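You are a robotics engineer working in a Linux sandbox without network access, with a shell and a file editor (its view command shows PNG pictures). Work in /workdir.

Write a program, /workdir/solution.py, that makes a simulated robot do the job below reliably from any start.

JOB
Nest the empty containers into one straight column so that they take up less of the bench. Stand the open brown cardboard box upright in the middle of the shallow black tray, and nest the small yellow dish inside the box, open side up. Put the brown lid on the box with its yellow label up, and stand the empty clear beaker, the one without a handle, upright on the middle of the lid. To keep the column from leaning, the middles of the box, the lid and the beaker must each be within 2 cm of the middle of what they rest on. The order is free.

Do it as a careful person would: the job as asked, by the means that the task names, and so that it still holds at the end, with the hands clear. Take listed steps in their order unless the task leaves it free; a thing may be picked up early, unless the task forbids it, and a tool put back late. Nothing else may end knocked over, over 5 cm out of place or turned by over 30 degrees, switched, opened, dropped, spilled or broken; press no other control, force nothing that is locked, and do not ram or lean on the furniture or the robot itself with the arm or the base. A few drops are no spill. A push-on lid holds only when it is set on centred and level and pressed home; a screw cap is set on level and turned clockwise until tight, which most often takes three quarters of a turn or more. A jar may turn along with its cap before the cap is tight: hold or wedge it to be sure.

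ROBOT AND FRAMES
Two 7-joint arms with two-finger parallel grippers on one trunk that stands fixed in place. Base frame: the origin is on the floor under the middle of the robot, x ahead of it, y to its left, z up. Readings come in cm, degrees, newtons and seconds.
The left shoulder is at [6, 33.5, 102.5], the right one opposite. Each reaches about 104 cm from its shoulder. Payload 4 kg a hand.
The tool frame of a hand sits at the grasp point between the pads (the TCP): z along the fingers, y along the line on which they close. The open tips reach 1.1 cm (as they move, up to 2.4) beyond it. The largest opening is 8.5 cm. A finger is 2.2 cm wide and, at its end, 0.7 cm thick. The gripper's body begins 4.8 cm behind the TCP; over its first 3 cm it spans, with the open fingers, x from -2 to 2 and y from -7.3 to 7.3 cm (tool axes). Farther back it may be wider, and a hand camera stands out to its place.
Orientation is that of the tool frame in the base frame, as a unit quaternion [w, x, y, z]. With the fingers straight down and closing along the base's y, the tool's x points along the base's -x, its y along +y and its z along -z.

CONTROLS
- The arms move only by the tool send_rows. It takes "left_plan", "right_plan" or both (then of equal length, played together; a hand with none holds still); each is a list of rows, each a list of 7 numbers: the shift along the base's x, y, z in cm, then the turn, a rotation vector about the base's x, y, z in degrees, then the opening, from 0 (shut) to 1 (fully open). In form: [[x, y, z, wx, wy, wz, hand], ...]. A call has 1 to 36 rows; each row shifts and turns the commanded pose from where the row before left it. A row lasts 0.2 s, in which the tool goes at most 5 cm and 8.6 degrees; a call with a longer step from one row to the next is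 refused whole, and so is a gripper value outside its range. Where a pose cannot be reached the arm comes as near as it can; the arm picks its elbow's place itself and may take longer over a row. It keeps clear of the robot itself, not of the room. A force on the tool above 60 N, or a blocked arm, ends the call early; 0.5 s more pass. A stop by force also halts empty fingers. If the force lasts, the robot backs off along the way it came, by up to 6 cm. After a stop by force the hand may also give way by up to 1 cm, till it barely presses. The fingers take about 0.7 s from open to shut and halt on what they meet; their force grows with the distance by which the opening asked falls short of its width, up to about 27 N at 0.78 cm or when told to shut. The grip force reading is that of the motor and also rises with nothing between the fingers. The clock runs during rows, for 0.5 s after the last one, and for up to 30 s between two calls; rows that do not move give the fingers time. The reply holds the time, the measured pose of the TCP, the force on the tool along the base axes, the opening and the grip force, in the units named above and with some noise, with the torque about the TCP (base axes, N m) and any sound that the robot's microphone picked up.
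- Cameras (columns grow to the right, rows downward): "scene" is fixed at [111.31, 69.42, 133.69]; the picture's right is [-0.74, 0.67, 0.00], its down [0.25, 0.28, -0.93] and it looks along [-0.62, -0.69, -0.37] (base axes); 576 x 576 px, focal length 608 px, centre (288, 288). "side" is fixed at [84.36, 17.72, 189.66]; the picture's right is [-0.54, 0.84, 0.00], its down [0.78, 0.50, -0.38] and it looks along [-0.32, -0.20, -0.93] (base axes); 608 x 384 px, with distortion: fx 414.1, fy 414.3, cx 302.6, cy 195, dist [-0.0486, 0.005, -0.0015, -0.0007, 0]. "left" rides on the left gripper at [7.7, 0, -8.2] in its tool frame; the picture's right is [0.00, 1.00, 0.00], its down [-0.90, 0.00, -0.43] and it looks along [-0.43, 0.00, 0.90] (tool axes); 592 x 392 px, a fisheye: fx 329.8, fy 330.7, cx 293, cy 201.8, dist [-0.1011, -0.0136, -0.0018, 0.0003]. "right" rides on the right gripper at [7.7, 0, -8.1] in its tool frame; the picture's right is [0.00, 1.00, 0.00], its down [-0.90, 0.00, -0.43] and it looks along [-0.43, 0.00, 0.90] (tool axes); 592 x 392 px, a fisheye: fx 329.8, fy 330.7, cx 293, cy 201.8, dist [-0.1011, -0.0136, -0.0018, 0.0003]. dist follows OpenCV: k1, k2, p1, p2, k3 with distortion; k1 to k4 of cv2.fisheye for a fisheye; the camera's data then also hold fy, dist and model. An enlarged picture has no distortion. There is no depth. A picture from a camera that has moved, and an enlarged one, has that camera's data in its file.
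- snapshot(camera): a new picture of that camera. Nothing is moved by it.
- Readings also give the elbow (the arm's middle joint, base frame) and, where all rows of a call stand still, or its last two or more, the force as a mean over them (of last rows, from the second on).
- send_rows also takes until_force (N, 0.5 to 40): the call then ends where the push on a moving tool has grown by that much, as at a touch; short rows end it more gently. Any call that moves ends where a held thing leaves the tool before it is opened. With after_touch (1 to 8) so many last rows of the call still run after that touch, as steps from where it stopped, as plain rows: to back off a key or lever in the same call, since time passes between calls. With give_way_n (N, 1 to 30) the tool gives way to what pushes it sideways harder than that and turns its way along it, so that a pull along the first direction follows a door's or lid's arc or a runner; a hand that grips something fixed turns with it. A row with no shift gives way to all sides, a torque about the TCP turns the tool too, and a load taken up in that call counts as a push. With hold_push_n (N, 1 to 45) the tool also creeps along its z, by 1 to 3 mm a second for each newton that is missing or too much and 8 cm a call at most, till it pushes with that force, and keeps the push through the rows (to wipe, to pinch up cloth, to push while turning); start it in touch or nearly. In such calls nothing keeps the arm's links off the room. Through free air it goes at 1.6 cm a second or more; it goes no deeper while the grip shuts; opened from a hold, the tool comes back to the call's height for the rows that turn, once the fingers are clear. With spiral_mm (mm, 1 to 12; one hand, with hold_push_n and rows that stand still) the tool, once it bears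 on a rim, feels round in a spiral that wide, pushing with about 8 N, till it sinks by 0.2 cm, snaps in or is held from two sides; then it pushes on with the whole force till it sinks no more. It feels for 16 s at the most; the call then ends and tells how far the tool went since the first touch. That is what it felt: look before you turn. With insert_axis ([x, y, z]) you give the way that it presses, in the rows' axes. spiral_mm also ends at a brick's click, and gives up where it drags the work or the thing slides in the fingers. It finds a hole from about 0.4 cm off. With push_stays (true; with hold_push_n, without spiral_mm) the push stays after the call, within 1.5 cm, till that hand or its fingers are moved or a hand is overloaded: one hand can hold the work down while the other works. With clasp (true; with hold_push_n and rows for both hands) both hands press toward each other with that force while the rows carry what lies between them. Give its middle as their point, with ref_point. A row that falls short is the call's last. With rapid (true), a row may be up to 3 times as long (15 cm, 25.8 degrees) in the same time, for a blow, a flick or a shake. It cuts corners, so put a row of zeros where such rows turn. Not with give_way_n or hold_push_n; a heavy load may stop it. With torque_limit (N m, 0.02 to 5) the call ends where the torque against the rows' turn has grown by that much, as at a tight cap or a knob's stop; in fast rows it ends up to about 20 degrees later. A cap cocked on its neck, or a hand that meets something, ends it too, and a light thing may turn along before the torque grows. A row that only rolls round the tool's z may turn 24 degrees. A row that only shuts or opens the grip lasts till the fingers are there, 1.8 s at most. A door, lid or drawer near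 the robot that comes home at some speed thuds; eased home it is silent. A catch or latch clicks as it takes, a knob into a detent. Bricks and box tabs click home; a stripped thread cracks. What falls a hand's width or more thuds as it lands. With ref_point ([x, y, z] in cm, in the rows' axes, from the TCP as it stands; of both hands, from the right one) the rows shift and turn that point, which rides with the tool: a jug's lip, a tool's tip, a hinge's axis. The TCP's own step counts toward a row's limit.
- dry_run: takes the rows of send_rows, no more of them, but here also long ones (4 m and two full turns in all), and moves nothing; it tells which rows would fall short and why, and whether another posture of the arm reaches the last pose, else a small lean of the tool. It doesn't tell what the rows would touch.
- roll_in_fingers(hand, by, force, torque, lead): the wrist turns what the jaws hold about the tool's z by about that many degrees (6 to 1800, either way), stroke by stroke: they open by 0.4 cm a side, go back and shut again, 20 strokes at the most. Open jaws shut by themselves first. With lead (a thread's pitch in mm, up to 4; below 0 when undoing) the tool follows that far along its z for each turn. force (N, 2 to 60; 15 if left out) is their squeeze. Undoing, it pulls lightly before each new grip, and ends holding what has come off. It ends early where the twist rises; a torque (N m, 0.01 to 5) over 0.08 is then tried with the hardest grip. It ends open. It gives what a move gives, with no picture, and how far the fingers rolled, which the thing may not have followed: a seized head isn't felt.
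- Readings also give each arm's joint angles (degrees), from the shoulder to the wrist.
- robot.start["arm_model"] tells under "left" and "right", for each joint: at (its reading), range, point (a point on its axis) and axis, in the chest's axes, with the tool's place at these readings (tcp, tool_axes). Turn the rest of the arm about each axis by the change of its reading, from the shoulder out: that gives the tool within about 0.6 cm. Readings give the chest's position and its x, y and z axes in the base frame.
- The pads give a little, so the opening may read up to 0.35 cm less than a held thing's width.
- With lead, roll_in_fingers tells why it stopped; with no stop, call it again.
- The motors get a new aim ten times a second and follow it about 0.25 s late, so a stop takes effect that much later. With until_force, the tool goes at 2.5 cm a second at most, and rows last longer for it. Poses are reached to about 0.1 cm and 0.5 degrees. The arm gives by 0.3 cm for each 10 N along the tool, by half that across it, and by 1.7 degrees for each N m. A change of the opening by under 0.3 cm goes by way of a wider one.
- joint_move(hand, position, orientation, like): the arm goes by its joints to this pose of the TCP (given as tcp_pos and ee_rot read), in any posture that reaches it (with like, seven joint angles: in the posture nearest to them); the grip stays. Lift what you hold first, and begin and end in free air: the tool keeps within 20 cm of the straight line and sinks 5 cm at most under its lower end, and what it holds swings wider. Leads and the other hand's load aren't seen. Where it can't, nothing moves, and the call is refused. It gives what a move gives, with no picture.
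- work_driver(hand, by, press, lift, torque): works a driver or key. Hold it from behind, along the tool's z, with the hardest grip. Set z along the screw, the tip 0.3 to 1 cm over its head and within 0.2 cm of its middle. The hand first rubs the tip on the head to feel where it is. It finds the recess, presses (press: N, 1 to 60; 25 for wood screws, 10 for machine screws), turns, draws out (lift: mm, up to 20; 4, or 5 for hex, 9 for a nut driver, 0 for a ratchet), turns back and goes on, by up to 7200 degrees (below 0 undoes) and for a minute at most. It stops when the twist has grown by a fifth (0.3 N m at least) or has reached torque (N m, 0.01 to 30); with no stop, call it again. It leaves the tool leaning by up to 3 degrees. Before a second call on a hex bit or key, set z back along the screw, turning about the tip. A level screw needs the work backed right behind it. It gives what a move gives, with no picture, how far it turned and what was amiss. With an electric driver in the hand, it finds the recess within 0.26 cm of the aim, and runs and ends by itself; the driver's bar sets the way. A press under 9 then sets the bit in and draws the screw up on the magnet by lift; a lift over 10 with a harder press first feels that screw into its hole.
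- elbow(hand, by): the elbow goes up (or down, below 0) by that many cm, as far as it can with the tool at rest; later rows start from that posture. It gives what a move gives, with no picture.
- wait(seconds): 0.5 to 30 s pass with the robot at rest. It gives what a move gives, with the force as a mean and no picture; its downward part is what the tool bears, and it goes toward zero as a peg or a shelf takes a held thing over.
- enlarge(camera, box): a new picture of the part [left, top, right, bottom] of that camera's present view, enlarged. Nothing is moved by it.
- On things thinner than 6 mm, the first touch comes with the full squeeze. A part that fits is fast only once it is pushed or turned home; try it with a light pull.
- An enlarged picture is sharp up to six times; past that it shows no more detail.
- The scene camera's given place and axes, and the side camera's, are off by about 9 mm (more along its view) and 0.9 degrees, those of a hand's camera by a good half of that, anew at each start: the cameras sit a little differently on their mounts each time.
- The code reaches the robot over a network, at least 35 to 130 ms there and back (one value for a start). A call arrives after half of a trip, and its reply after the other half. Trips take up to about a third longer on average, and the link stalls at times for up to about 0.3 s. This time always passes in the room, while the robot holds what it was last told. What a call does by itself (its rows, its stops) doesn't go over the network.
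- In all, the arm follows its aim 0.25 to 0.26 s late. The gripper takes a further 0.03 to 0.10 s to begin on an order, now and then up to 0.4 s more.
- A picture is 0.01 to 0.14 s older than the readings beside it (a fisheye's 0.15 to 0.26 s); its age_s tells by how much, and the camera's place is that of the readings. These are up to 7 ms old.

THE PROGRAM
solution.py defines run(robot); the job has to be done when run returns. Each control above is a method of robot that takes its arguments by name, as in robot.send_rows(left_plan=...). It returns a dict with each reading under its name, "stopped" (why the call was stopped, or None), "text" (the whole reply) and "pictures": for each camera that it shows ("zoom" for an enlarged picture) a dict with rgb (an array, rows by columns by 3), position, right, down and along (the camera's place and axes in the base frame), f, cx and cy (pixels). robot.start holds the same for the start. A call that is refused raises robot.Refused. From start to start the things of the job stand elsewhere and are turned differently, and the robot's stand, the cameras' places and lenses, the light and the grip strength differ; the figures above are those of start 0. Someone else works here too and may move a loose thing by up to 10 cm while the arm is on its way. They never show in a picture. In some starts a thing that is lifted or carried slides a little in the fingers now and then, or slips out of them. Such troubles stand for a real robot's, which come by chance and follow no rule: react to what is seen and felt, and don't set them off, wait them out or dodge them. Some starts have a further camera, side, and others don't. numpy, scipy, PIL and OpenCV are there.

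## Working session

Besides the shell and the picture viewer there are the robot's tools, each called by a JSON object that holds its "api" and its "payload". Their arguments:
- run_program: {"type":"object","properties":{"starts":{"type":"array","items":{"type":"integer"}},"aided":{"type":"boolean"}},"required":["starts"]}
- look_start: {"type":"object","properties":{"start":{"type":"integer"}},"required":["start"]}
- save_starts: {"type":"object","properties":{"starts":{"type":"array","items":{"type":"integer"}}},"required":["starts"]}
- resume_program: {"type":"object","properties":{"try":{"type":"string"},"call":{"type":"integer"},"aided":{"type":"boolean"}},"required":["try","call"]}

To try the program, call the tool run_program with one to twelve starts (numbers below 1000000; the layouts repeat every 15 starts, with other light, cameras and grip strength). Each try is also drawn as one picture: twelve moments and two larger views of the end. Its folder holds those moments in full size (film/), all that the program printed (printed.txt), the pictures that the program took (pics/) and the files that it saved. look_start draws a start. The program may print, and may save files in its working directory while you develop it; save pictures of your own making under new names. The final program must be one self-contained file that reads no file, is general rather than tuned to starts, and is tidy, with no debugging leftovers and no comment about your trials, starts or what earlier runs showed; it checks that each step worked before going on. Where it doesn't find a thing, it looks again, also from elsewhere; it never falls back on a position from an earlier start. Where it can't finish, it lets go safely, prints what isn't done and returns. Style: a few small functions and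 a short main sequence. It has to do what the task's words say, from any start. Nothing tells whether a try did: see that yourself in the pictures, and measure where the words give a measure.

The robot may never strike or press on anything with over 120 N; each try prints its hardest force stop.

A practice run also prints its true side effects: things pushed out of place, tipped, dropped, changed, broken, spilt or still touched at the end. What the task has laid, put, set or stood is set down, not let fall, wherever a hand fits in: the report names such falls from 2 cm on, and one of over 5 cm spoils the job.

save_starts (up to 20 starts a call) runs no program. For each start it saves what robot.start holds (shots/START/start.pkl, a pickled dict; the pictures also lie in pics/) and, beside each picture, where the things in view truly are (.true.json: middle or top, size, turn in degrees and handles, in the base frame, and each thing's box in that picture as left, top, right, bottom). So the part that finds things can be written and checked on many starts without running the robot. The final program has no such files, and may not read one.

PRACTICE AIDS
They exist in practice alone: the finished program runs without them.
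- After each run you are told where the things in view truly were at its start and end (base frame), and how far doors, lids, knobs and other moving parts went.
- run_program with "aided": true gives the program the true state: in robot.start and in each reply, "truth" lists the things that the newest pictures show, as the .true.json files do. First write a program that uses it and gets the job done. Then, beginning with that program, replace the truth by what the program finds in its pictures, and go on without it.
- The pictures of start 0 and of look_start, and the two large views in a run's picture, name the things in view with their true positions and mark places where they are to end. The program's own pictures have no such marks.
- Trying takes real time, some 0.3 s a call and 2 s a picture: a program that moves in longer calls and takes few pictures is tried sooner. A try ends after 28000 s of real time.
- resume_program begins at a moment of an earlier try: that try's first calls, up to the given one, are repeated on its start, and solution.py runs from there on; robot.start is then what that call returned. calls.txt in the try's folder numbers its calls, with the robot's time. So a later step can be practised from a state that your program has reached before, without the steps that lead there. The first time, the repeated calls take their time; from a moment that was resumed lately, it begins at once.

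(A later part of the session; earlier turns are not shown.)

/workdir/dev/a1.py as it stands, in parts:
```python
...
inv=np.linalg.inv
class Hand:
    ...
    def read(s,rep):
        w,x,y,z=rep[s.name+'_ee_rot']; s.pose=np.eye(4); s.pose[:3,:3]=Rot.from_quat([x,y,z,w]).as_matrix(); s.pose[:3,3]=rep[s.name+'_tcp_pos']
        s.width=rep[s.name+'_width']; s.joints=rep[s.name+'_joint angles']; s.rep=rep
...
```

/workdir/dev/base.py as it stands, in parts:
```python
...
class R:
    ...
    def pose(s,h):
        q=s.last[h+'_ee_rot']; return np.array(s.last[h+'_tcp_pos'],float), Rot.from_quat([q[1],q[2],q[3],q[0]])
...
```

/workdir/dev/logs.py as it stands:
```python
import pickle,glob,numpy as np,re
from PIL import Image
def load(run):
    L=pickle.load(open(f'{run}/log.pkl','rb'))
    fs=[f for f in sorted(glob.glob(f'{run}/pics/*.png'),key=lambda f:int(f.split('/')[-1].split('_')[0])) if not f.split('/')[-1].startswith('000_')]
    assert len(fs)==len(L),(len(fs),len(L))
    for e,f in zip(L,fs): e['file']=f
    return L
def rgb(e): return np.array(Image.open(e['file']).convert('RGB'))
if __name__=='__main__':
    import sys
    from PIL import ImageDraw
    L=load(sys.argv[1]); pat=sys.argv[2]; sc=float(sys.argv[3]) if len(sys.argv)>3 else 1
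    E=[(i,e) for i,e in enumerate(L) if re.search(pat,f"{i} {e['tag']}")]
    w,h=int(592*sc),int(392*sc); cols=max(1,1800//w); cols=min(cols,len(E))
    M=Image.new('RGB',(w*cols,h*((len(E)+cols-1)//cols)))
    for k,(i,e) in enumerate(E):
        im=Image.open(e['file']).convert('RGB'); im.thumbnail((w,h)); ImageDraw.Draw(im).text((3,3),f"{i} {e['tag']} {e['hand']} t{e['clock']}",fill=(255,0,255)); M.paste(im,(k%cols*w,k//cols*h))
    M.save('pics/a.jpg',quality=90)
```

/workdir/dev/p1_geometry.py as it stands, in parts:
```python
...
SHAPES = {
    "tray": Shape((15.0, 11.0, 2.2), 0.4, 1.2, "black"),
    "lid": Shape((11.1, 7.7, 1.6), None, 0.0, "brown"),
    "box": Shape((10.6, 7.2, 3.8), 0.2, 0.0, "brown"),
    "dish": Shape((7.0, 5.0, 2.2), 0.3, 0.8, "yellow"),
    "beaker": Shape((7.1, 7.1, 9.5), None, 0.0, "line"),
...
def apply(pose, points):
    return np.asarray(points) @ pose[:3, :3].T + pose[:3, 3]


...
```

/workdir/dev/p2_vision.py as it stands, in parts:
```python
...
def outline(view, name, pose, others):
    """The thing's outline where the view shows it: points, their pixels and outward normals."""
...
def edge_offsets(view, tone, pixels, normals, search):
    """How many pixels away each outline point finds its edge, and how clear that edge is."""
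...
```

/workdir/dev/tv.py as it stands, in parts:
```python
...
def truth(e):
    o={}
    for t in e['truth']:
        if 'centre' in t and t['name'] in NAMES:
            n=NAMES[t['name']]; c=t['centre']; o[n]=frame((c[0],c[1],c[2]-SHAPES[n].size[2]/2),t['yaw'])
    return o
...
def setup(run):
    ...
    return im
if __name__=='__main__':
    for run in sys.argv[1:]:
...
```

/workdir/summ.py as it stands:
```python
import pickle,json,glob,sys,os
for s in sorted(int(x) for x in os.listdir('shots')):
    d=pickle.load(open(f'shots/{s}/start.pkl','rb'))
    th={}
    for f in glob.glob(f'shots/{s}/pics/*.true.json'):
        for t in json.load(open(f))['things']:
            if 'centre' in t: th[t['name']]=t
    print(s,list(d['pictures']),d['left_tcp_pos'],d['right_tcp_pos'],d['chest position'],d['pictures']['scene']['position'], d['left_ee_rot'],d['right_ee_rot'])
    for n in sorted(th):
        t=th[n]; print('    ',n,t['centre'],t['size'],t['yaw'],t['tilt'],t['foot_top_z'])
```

```bash
cd /workdir; python3 summ.py | head -40; python3 dev/logs.py runs/005_start0 '(near|at|lifted|above|set|left) ' 0.5; cat runs/005_start0/printed.txt | head -50
```

```text
0 ['scene', 'right', 'left', 'side'] [42.6, 17.3, 108.48] [40.29, -22.12, 115.59] [0.01, -0.01, 102.48] [111.31  69.42 133.69] [0.001, 0.0, 1.0, -0.001] [0.0, 0.0, 1.0, 0.0]
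     antistatic tray [67.0, 0.0, 87.1] [15.0, 11.0, 2.2] 0.0 0 [86.0, 88.2]
     job box lid [67.0, -35.0, 86.8] [11.1, 7.7, 1.6] 0.0 0 [86.0, 87.6]
     job label [67.0, -35.0, 87.6] [6.0, 2.8, 0.1] 0.0 0 [87.6, 87.7]
     lab beaker [61.8, 42.1, 90.7] [7.5, 7.1, 9.5] -17.0 0 [86.0, 95.5]
     repair job box [54.8, -22.4, 87.9] [10.6, 7.2, 3.8] 0.0 0 [86.0, 89.8]
     scrap dish [53.1, 25.0, 87.1] [7.0, 5.0, 2.2] 57.0 0 [86.0, 88.2]
1 ['scene', 'right', 'left', 'side'] [42.25, 18.14, 108.17] [42.47, -17.57, 109.69] [0.0, 0.01, 102.49] [112.94  62.59 136.32] [0.0, 0.0, 1.0, 0.0] [0.0, 0.0, 1.0, 0.0]
     antistatic tray [62.0, 0.0, 87.1] [15.0, 11.0, 2.2] 0.0 0 [86.0, 88.2]
     job box lid [62.0, -35.0, 86.8] [11.1, 7.7, 1.6] 0.0 0 [86.0, 87.6]
     job label [62.0, -35.0, 87.6] [6.0, 2.8, 0.1] 0.0 0 [87.6, 87.7]
     lab beaker [62.8, 42.2, 90.7] [7.5, 7.1, 9.5] 24.0 0 [86.0, 95.5]
     repair job box [53.5, -12.6, 87.9] [10.6, 7.2, 3.8] 0.0 0 [86.0, 89.8]
     scrap dish [60.9, 32.5, 87.1] [7.0, 5.0, 2.2] 3.0 0 [86.0, 88.2]
     supply lead plug [78.8, 30.0, 86.3] [1.2, 0.7, 3.8] -90.0 90 [86.0, 86.7]
2 ['scene', 'right', 'left', 'side'] [43.52, 14.88, 113.65] [41.09, -20.64, 109.92] [-0.01, 0.01, 102.47] [ 96.75  83.32 125.87] [0.0, 0.0, 1.0, 0.0] [0.0, 0.0, 1.0, 0.0]
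     antistatic tray [72.0, 0.0, 87.1] [15.0, 11.0, 2.2] 0.0 0 [86.0, 88.2]
     job box lid [72.0, -35.0, 86.8] [11.1, 7.7, 1.6] 0.0 0 [86.0, 87.6]
     job label [72.0, -35.0, 87.6] [6.0, 2.8, 0.1] 0.0 0 [87.6, 87.7]
     lab beaker [61.7, 40.0, 90.7] [7.5, 7.1, 9.5] 16.0 0 [86.0, 95.5]
     repair job box [74.6, -20.3, 87.9] [10.6, 7.2, 3.8] 0.0 0 [86.0, 89.8]
     scrap dish [58.3, 27.7, 87.1] [7.0, 5.0, 2.2] -89.0 0 [86.0, 88.2]
3 ['scene', 'right', 'left', 'side'] [36.88, 7.51, 116.44] [38.55, -25.14, 115.59] [-0.02, 0.01, 102.49] [127.08  50.94 136.14] [0.0, 0.0, 1.0, 0.0] [0.001, 0.001, 1.0, 0.0]
     antistatic tray [67.0, -5.0, 87.1] [15.0, 11.0, 2.2] 0.0 0 [86.0, 88.2]
     job box lid [67.0, -40.0, 86.8] [11.1, 7.7, 1.6] 0.0 0 [86.0, 87.6]
     job label [67.0, -40.0, 87.6] [6.0, 2.8, 0.1] 0.0 0 [87.6, 87.7]
     lab beaker [64.9, 40.6, 90.7] [7.5, 7.1, 9.5] -11.0 0 [86.0, 95.5]
     repair job box [67.4, -19.8, 87.9] [10.6, 7.2, 3.8] 0.0 0 [86.0, 89.8]
     scrap dish [64.6, 16.6, 87.1] [7.0, 5.0, 2.2] -4.0 0 [86.0, 88.2]
4 ['scene', 'right', 'left', 'side'] [43.42, 15.12, 111.06] [41.54, -19.69, 111.59] [0.01, 0.0, 102.46] [ 90.24  71.78 137.57] [0.0, 0.0, 1.0, 0.0] [0.0, 0.0, 1.0, 0.0]
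     antistatic tray [67.0, -5.0, 87.1] [15.0, 11.0, 2.2] 0.0 0 [86.0, 88.2]
     job box lid [67.0, -40.0, 86.8] [11.1, 7.7, 1.6] 0.0 0 [86.0, 87.6]
     job label [67.0, -40.0, 87.6] [6.0, 2.8, 0.1] 0.0 0 [87.6, 87.7]
     lab beaker [58.6, 32.6, 90.7] [7.5, 7.1, 9.5] -89.0 0 [86.0, 95.5]
     repair job box [70.9, -17.8, 87.9] [10.6, 7.2, 3.8] 0.0 0 [86.0, 89.8]
     scrap dish [70.6, 24.6, 87.1] [7.0, 5.0, 2.2] 92.0 0 [86.0, 88.2]
5 ['scene', 'right', 'left', 'side'] [44.17, 12.77, 113.55] [42.32, -17.98, 110.66] [0.0, -0.01, 102.5] [117.83  60.69 121.95] [0.0, 0.0, 1.0, 0.0] [0.0, 0.0, 1.0, 0.0]
     antistatic tray [67.0, 0.0, 87.1] [15.0, 11.0, 2.2] 0.0 0 [86.0, 88.2]
     job box lid [67.0, -35.0, 86.8] [11.1, 7.7, 1.6] 0.0 0 [86.0, 87.6]
     job label [67.0, -35.0, 87.6] [6.0, 2.8, 0.1] 0.0 0 [87.6, 87.7]
box plan right [ 0.  20.   8.2  5.5]
   MOVED box near 9.6 0 [ 64.4 -22.6  86. ]
  t46.9 right park at [ 50.02 -36.31 108.02] err [ 0.02 -0.31  0.02] 0.2 w 8.53 F [0.2, -0.8, -0.5] j [3.6, 1.0, 10.3, 104.6, -3.9, 49.8, 8.5] |  | []
box plan right [ 0.  20.   8.2  3.4]
  gripped box 6.8 15.7 t 56.2
  t66.6 right lower at [ 6.656e+01 -6.000e-02  9.046e+01] err [ 0.   -0.02  0.72] 0.2 w 6.8 F [-0.6, 0.0, 0.2] j [38.7, 47.0, 11.3, 65.2, 3.0, 51.5, -33.9] | stopped in row 16 (right hand): the force on the tool changed by as much as was asked; the commanded pose now  | []
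  set box height error 0.12
  result box [-0.1  0.   0.4] 0 base [67.  0. 86.]
dish plan left [270.   20.    4.2   8.1]
  gripped dish 6.97 23.7 t 84.8
  t86.4 left lift at [52.82 25.52 94.5 ] err [0.04 0.31 0.07] 0.4 w 6.97 F [-0.3, 1.2, 0.3] j [18.9, 18.3, 21.3, 109.7, -28.0, 39.5, 52.8] |  | []
  t98.4 left lower at [66.94  0.28 89.43] err [0.08 0.02 0.6 ] 0.3 w 6.97 F [-0.9, -0.5, 0.1] j [22.3, 55.1, 6.7, 49.8, -25.9, 70.6, 78.3] | stopped in row 24 (left hand): the force on the tool changed by as much as was asked; the commanded pose now l | []
  set dish height error 0.0
  result dish [0.  0.1 0.2] 1 base [67.  -0.1 98.4]
lid plan right [ 0.  25.   5.4  9. ]
   TILTED box {'name': 'repair job box', 'centre': [50.3, 36.0, 106.9], 'size': [10.6, 7.2, 3.8], 'yaw': 90.0, 'tilt': 5, 'foot_top_z': [104.7, 109.1]}
   TILTED dish {'name': 'scrap dish', 'centre': [50.4, 36.1, 106.3], 'size': [7.0, 5.0, 2.2], 'yaw': 90.0, 'tilt': 5, 'foot_top_z': [105.0, 107.7]}
   TILTED box {'name': 'repair job box', 'centre': [50.3, 36.0, 106.9], 'size': [10.6, 7.2, 3.8], 'yaw': 90.0, 'tilt': 5, 'foot_top_z': [104.7, 109.1]}
   TILTED dish {'name': 'scrap dish', 'centre': [50.4, 36.1, 106.3], 'size': [7.0, 5.0, 2.2], 'yaw': 90.0, 'tilt': 5, 'foot_top_z': [105.0, 107.7]}
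   TILTED box {'name': 'repair job box', 'centre': [50.3, 36.0, 106.9], 'size': [10.6, 7.2, 3.8], 'yaw': 90.0, 'tilt': 5, 'foot_top_z': [104.7, 109.1]}
   TILTED dish {'name': 'scrap dish', 'centre': [50.4, 36.1, 106.3], 'size': [7.0, 5.0, 2.2], 'yaw': 90.0, 'tilt': 5, 'foot_top_z': [105.0, 107.7]}
  gripped lid 7.73 23.9 t 117.0
   TILTED box {'name': 'repair job box', 'centre': [50.3, 36.0, 106.9], 'size': [10.6, 7.2, 3.8], 'yaw': 90.0, 'tilt': 5, 'foot_top_z': [104.7, 109.1]}
   TILTED dish {'name': 'scrap dish', 'centre': [50.4, 36.1, 106.3], 'size': [7.0, 5.0, 2.2], 'yaw': 90.0, 'tilt': 5, 'foot_top_z': [105.0, 107.7]}
   TILTED box {'name': 'repair job box', 'centre': [50.3, 36.0, 106.9], 'size': [10.6, 7.2, 3.8], 'yaw': 90.0, 'tilt': 5, 'foot_top_z': [104.7, 109.1]}
   TILTED dish {'name': 'scrap dish', 'centre': [50.4, 36.1, 106.3], 'size': [7.0, 5.0, 2.2], 'yaw': 90.0, 'tilt': 5, 'foot_top_z': [105.0, 107.7]}
   TILTED box {'name': 'repair job box', 'centre': [50.3, 36.1, 106.9], 'size': [10.6, 7.2, 3.8], 'yaw': 90.0, 'tilt': 5, 'foot_top_z': [104.7, 109.1]}
   TILTED dish {'name': 'scrap dish', 'centre': [50.3, 36.1, 106.3], 'size': [7.0, 5.0, 2.2], 'yaw': 90.0, 'tilt': 5, 'foot_top_z': [105.0, 107.7]}
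   MOVED box beside 39.9 90 [ 50.3  36.1 105. ]
  t128.4 right above at [ 52.36  29.82 106.14] err [ 2.02 -5.83  0.55] 9.5 w 7.8 F [-0.2, -16.0, 2.7] j [48.0, 63.7, -5.8, 2.2, -7.9, 91.8, 29.2] |  | []
   TILTED box {'name': 'repair job box', 'centre': [48.7, 39.3, 105.7], 'size': [10.6, 7.2, 3.8], 'yaw': 88.0, 'tilt': 30, 'foot_top_z': [100.9, 110.5]}
   TILTED dish {'name': 'scrap dish', 'centre': [49.4, 37.7, 105.6], 'size': [7.0, 5.0, 2.2], 'yaw': 90.0, 'tilt': 10, 'foot_top_z': [103.8, 107.4]}
   TILTED lid {'name': 'job box lid', 'centre': [52.2, 29.1, 105.1], 'size': [11.1, 7.7, 1.6], 'yaw': 82.0, 'tilt': 35, 'foot_top_z': [101.1, 109.2]}
   SLID lid above [-0.19 -1.2   0.04] w 7.8 t 128.4 [ 52.2  29.1 104.3]
   MOVED box above 3.6 -2 [ 48.7  39.3 103.8]
  t129.9 right tilt at [ 52.28  29.8  106.17] err [  3.01 -10.64  -4.68] 10.2 w 7.8 F [2.2, -17.4, 2.2] j [48.0, 63.0, -5.7, 3.9, -8.0, 90.9, 29.2] |  | []
  t131.6 right seat0 at [ 52.23  29.7  105.89] err [  2.96 -10.74  -3.81] 10.3 w 7.8 F [-0.5, -3.4, -0.3] j [47.5, 60.1, -6.0, 11.1, -8.1, 86.6, 29.9] | stopped in row 6 (right hand): the force on the tool changed by as much as was asked (hand on the other arm);  | []
   lid caught 0
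  t133.2 right press at [ 52.28  29.96 105.85] err [  3.5  -10.07  -1.65] 5.6 w 7.8 F [-0.3, -1.0, -0.1] j [47.6, 61.2, -6.1, 8.9, -8.2, 87.5, 30.2] | stopped in row 5 (right hand): the force on the tool changed by as much as was asked (hand on the other arm);  | []
  set lid height error -2.16
   TILTED box {'name': 'repair job box', 'centre': [48.5, 39.8, 104.7], 'size': [10.6, 7.2, 3.8], 'yaw': 89.0, 'tilt': 22, 'foot_top_z': [100.6, 108.8]}
   TILTED dish {'name': 'scrap dish', 'centre': [49.2, 38.0, 105.5], 'size': [7.0, 5.0, 2.2], 'yaw': 90.0, 'tilt': 11, 'foot_top_z': [103.6, 107.4]}
   TILTED lid {'name': 'job box lid', 'centre': [52.2, 29.3, 104.9], 'size': [11.1, 7.7, 1.6], 'yaw': 82.0, 'tilt': 35, 'foot_top_z': [100.8, 108.9]}
  t135.8 right leave at [ 52.31  29.93 106.68] err [ 0.15  0.02 -4.24] 0.7 w 8.48 F [1.5, -2.7, -4.9] j [48.0, 63.2, -5.8, 2.7, -8.2, 91.4, 29.6] |  | []
  t138.1 right leave2 at [ 40.96  26.54 114.33] err [-0.2  -0.07 -3.59] 0.7 w 8.49 F [-0.9, 0.1, 0.3] j [51.8, 37.7, -6.9, 41.2, -6.6, 77.0, 24.4] |  | []
  result lid [19.7 23.5 86. ] 81 base [33.  2.  0.]
  t143.4 right park at [ 49.91 -36.21 104.22] err [-0.09 -0.21 -3.78] 0.3 w 8.49 F [0.2, -0.3, -0.2] j [14.1, 2.2, 21.2, 111.0, -5.5, 41.9, 10.1] |  | []
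beaker plan left [20.  20.  18.3  7. ]
  t145.9 left over at [ 61.84  43.15 105.97] err [-0.01  1.05 -0.38] 0.7 w 8.51 F [-0.3, 0.5, -0.7] j [7.8, 22.8, 30.4, 81.2, -19.5, 60.4, 22.0] |  | []
  t147.5 left near at [61.66 43.19 98.35] err [-0.19  1.09 -0.5 ] 0.8 w 8.51 F [0.1, -0.1, -0.2] j [6.2, 25.8, 27.5, 91.1, -22.7, 47.8, 26.0] |  | []
```

View /workdir/pics/a.jpg

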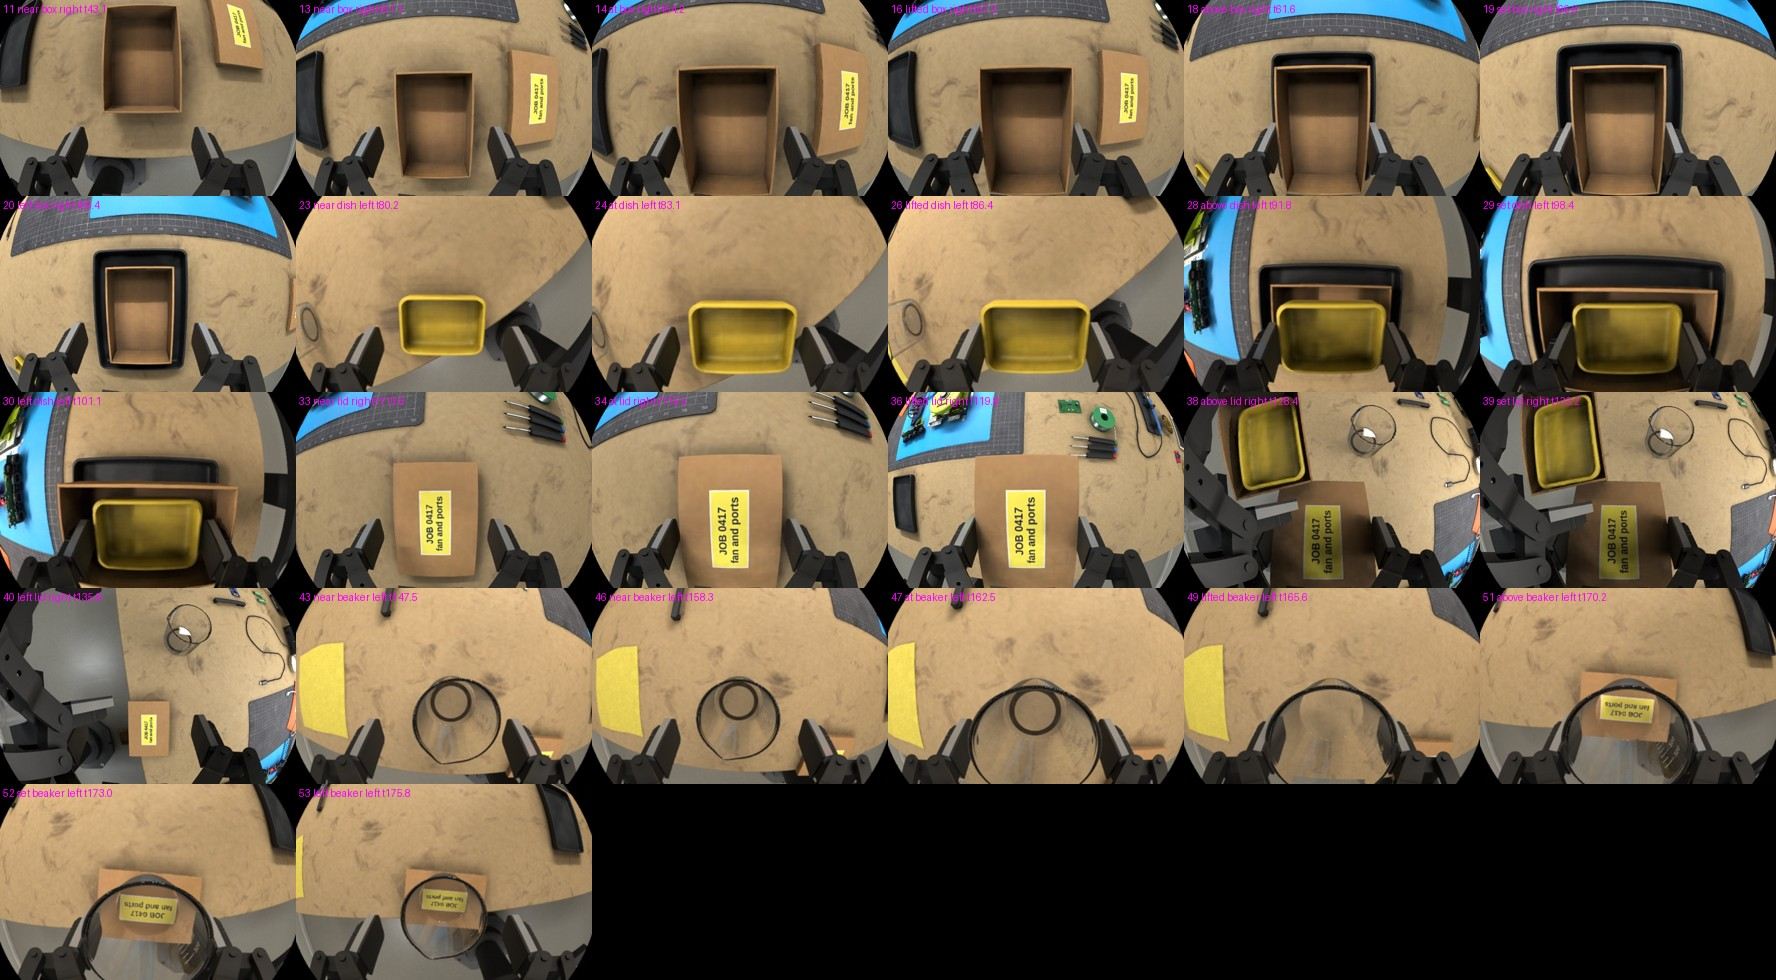

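```bash
cd /workdir; python3 dev/logs.py runs/006_start1 '(over|near|at|lifted|beside|above|set|left|done) ' 0.42; python3 summ.py | grep -v "label\|plug" | awk '/^[0-9]/{printf "\n%s:",$1; next}{for(i=1;i<=NF;i++) if($i ~ /^\[/){printf " %s%s%s",$(i-1),$i,$(i+1); break}; printf "%s", $(NF-3)}' | head -17
```

```text
0: tray[67.0,0.0,0.0 lid[67.0,-35.0,0.0 beaker[61.8,42.1,-17.0 box[54.8,-22.4,0.0 dish[53.1,25.0,57.0
1: tray[62.0,0.0,0.0 lid[62.0,-35.0,0.0 beaker[62.8,42.2,24.0 box[53.5,-12.6,0.0 dish[60.9,32.5,3.0
2: tray[72.0,0.0,0.0 lid[72.0,-35.0,0.0 beaker[61.7,40.0,16.0 box[74.6,-20.3,0.0 dish[58.3,27.7,-89.0
3: tray[67.0,-5.0,0.0 lid[67.0,-40.0,0.0 beaker[64.9,40.6,-11.0 box[67.4,-19.8,0.0 dish[64.6,16.6,-4.0
4: tray[67.0,-5.0,0.0 lid[67.0,-40.0,0.0 beaker[58.6,32.6,-89.0 box[70.9,-17.8,0.0 dish[70.6,24.6,92.0
5: tray[67.0,0.0,0.0 lid[67.0,-35.0,0.0 beaker[72.5,22.9,102.0 box[67.1,-15.3,0.0 dish[69.0,33.1,121.0
6: lid[72.0,-40.0,0.0 beaker[79.7,38.6,-114.0 box[67.1,-19.2,0.0 dish[68.7,22.6,-95.0
7: tray[67.0,5.0,0.0 lid[67.0,-30.0,0.0 beaker[53.9,30.9,-43.0 box[71.3,-18.3,0.0 dish[74.3,34.3,-8.0
8: tray[62.0,-5.0,0.0 lid[62.0,-40.0,0.0 beaker[69.9,37.9,14.0 box[58.5,-18.4,0.0 dish[55.6,13.1,52.0
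9: tray[67.0,-5.0,0.0 lid[67.0,-40.0,0.0 beaker[71.7,15.3,41.0 box[69.3,-30.8,0.0 dish[56.2,14.3,128.0
10: tray[62.0,0.0,0.0 board[84.0,-16.3,-88.0 screwdriver[75.5,-48.4,88.0 lid[62.0,-35.0,0.0 beaker[68.7,44.9,163.0 box[61.2,-12.2,0.0 dish[65.8,21.2,-75.0
11: tray[67.0,0.0,0.0 lid[67.0,-35.0,0.0 beaker[59.3,43.4,-21.0 box[71.0,-24.3,0.0 dish[56.1,31.4,-172.0
12: tray[62.0,5.0,0.0 lid[62.0,-30.0,0.0 beaker[57.4,33.3,-73.0 box[54.0,-17.9,0.0 dish[49.2,14.6,-95.0
13: tray[62.0,0.0,0.0 screwdriver[75.5,-48.4,88.0 board[82.6,-2.4,-90.0 lid[62.0,-35.0,0.0 beaker[54.4,23.6,-99.0 box[53.2,-16.2,0.0 dish[65.3,28.4,-39.0
14: tray[62.0,0.0,0.0 board[82.6,-2.4,-90.0 lid[62.0,-35.0,0.0 beaker[56.7,43.1,9.0 box[49.6,-30.1,0.0 dish[67.5,11.2,142.0
15: tray[67.0,0.0,0.0 lid[67.0,-35.0,0.0 beaker[61.8,42.1,-17.0 box[54.8,-22.4,0.0 dish[53.1,25.0,57.0
```

View /workdir/pics/a.jpg

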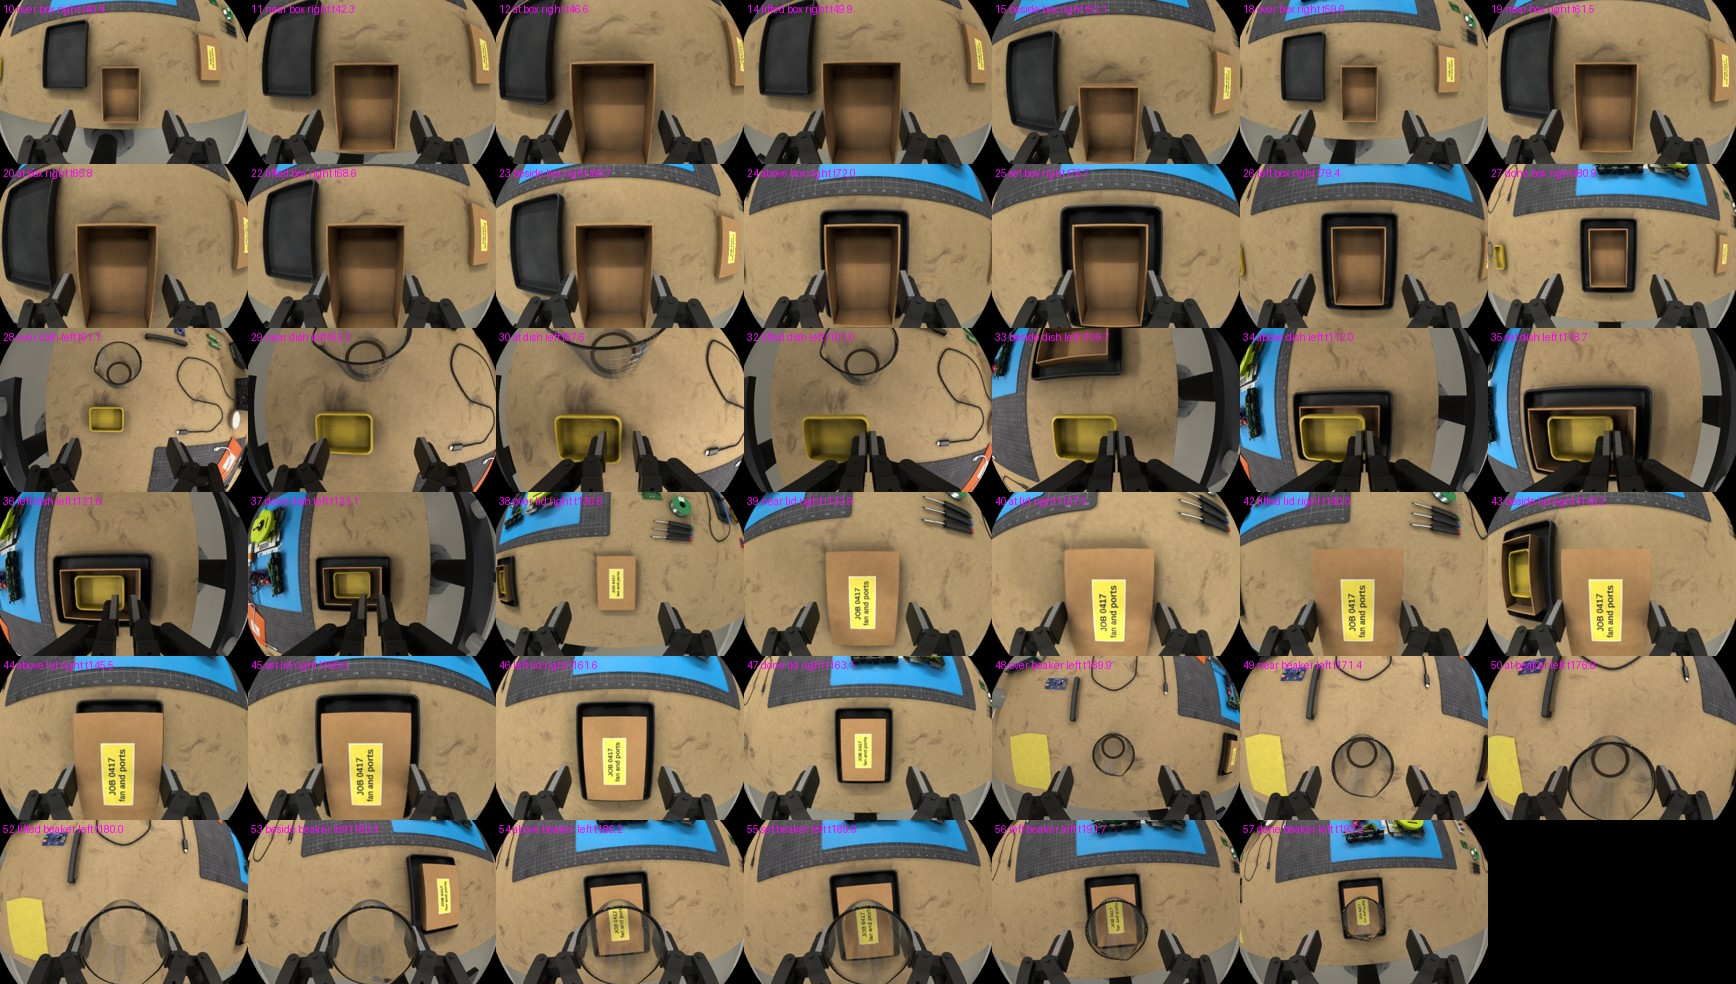

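```bash
cd /workdir; cat > dev/bias.py <<'EOF'
import sys; sys.argv=[sys.argv[0]]+sys.argv[1:]
exec(open('dev/tv.py').read().split("if __name__")[0])
import collections
R=collections.defaultdict(list)
for run in sys.argv[1:]:
    t=time.time(); L,C,S=setup(run); print(run,round(time.time()-t,1))
    for v in S:
        T=truth(v.e)
        for n,P in T.items():
            pts,px,nm=outline(v,n,P,T)
            if len(px)==0: continue
            o,c=edge_offsets(v,SHAPES[n].tone,px,nm,6)
            W=apply(P,pts); d=norm(W-v.pose[:3,3],axis=1); H=SHAPES[n].size[2]
            ray=apply(inv(P),v.pose[:3,3])-pts
            for p,oo,cc,dd,r in zip(pts,o,c,d,ray):
                if cc<0.4 or dd>40: continue
                kind='label' if p[2]>H else 'top' if p[2]>H-0.15 else 'foot' if p[2]<0.25 else 'vert'
                Lx,Wy,_=SHAPES[n].size
                out=np.array([np.sign(p[0]),0,0]) if abs(p[0])/Lx>abs(p[1])/Wy else np.array([0,np.sign(p[1]),0])
                if n=='beaker': out=np.r_[p[:2]/norm(p[:2]),0]
                ang=np.degrees(np.arctan2(r@out,r[2]))
                R[n,kind,int(ang//15)*15].append(oo*dd/330)
for k in sorted(R):
    if len(R[k])>25: print(k,len(R[k]),'%.2f +- %.2f'%(np.median(R[k]),np.subtract(*np.percentile(R[k],[75,25]))/1.35),end=' | ' if k[2]<30 and k[2]!=-15 else '\n')
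EOF
python3 dev/bias.py runs/007_start0 runs/007_start5
```

```text
runs/007_start0 16.0
runs/007_start5 14.5
('beaker', 'foot', -30) 37 -0.23 +- 0.13 | ('beaker', 'foot', -15) 43 -0.21 +- 0.16
('beaker', 'foot', 0) 48 -0.20 +- 0.16 | ('beaker', 'foot', 15) 41 -0.11 +- 0.11 | ('beaker', 'top', -45) 73 0.07 +- 0.09 | ('beaker', 'top', -30) 66 -0.00 +- 0.12 | ('beaker', 'top', -15) 73 0.01 +- 0.19
('beaker', 'top', 0) 76 -0.02 +- 0.14 | ('beaker', 'top', 15) 75 -0.02 +- 0.11 | ('beaker', 'top', 30) 65 -0.02 +- 0.08
('box', 'foot', 0) 198 -0.02 +- 0.06 | ('box', 'foot', 15) 60 -0.05 +- 0.05 | ('box', 'top', -45) 66 -0.01 +- 0.09 | ('box', 'top', -30) 219 -0.04 +- 0.10 | ('box', 'top', -15) 209 0.05 +- 0.10
('box', 'vert', -30) 38 -0.03 +- 0.05 | ('box', 'vert', 0) 45 -0.01 +- 0.04 | ('dish', 'foot', 0) 119 0.03 +- 0.11 | ('dish', 'foot', 15) 44 -0.07 +- 0.03 | ('dish', 'top', -45) 36 0.00 +- 0.03 | ('dish', 'top', -30) 88 0.05 +- 0.05 | ('dish', 'top', -15) 133 0.05 +- 0.07
('lid', 'foot', 0) 221 -0.06 +- 0.06 | ('lid', 'foot', 15) 49 -0.06 +- 0.03 | ('lid', 'label', -30) 87 -0.04 +- 0.04 | ('lid', 'label', -15) 102 -0.02 +- 0.08
('lid', 'label', 0) 96 0.00 +- 0.08 | ('lid', 'label', 15) 100 0.02 +- 0.04 | ('lid', 'top', -45) 54 0.05 +- 0.06 | ('lid', 'top', -30) 156 0.07 +- 0.06 | ('lid', 'top', -15) 126 0.07 +- 0.09
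('lid', 'vert', 0) 29 -0.00 +- 0.07 | ('tray', 'foot', 0) 210 0.18 +- 0.06 | ('tray', 'foot', 15) 87 0.08 +- 0.02 | ('tray', 'foot', 30) 333 0.06 +- 0.04
('tray', 'top', -60) 37 -0.03 +- 0.02 | ('tray', 'top', -30) 302 -0.06 +- 0.06 | ('tray', 'top', -15) 93 -0.21 +- 0.32
```

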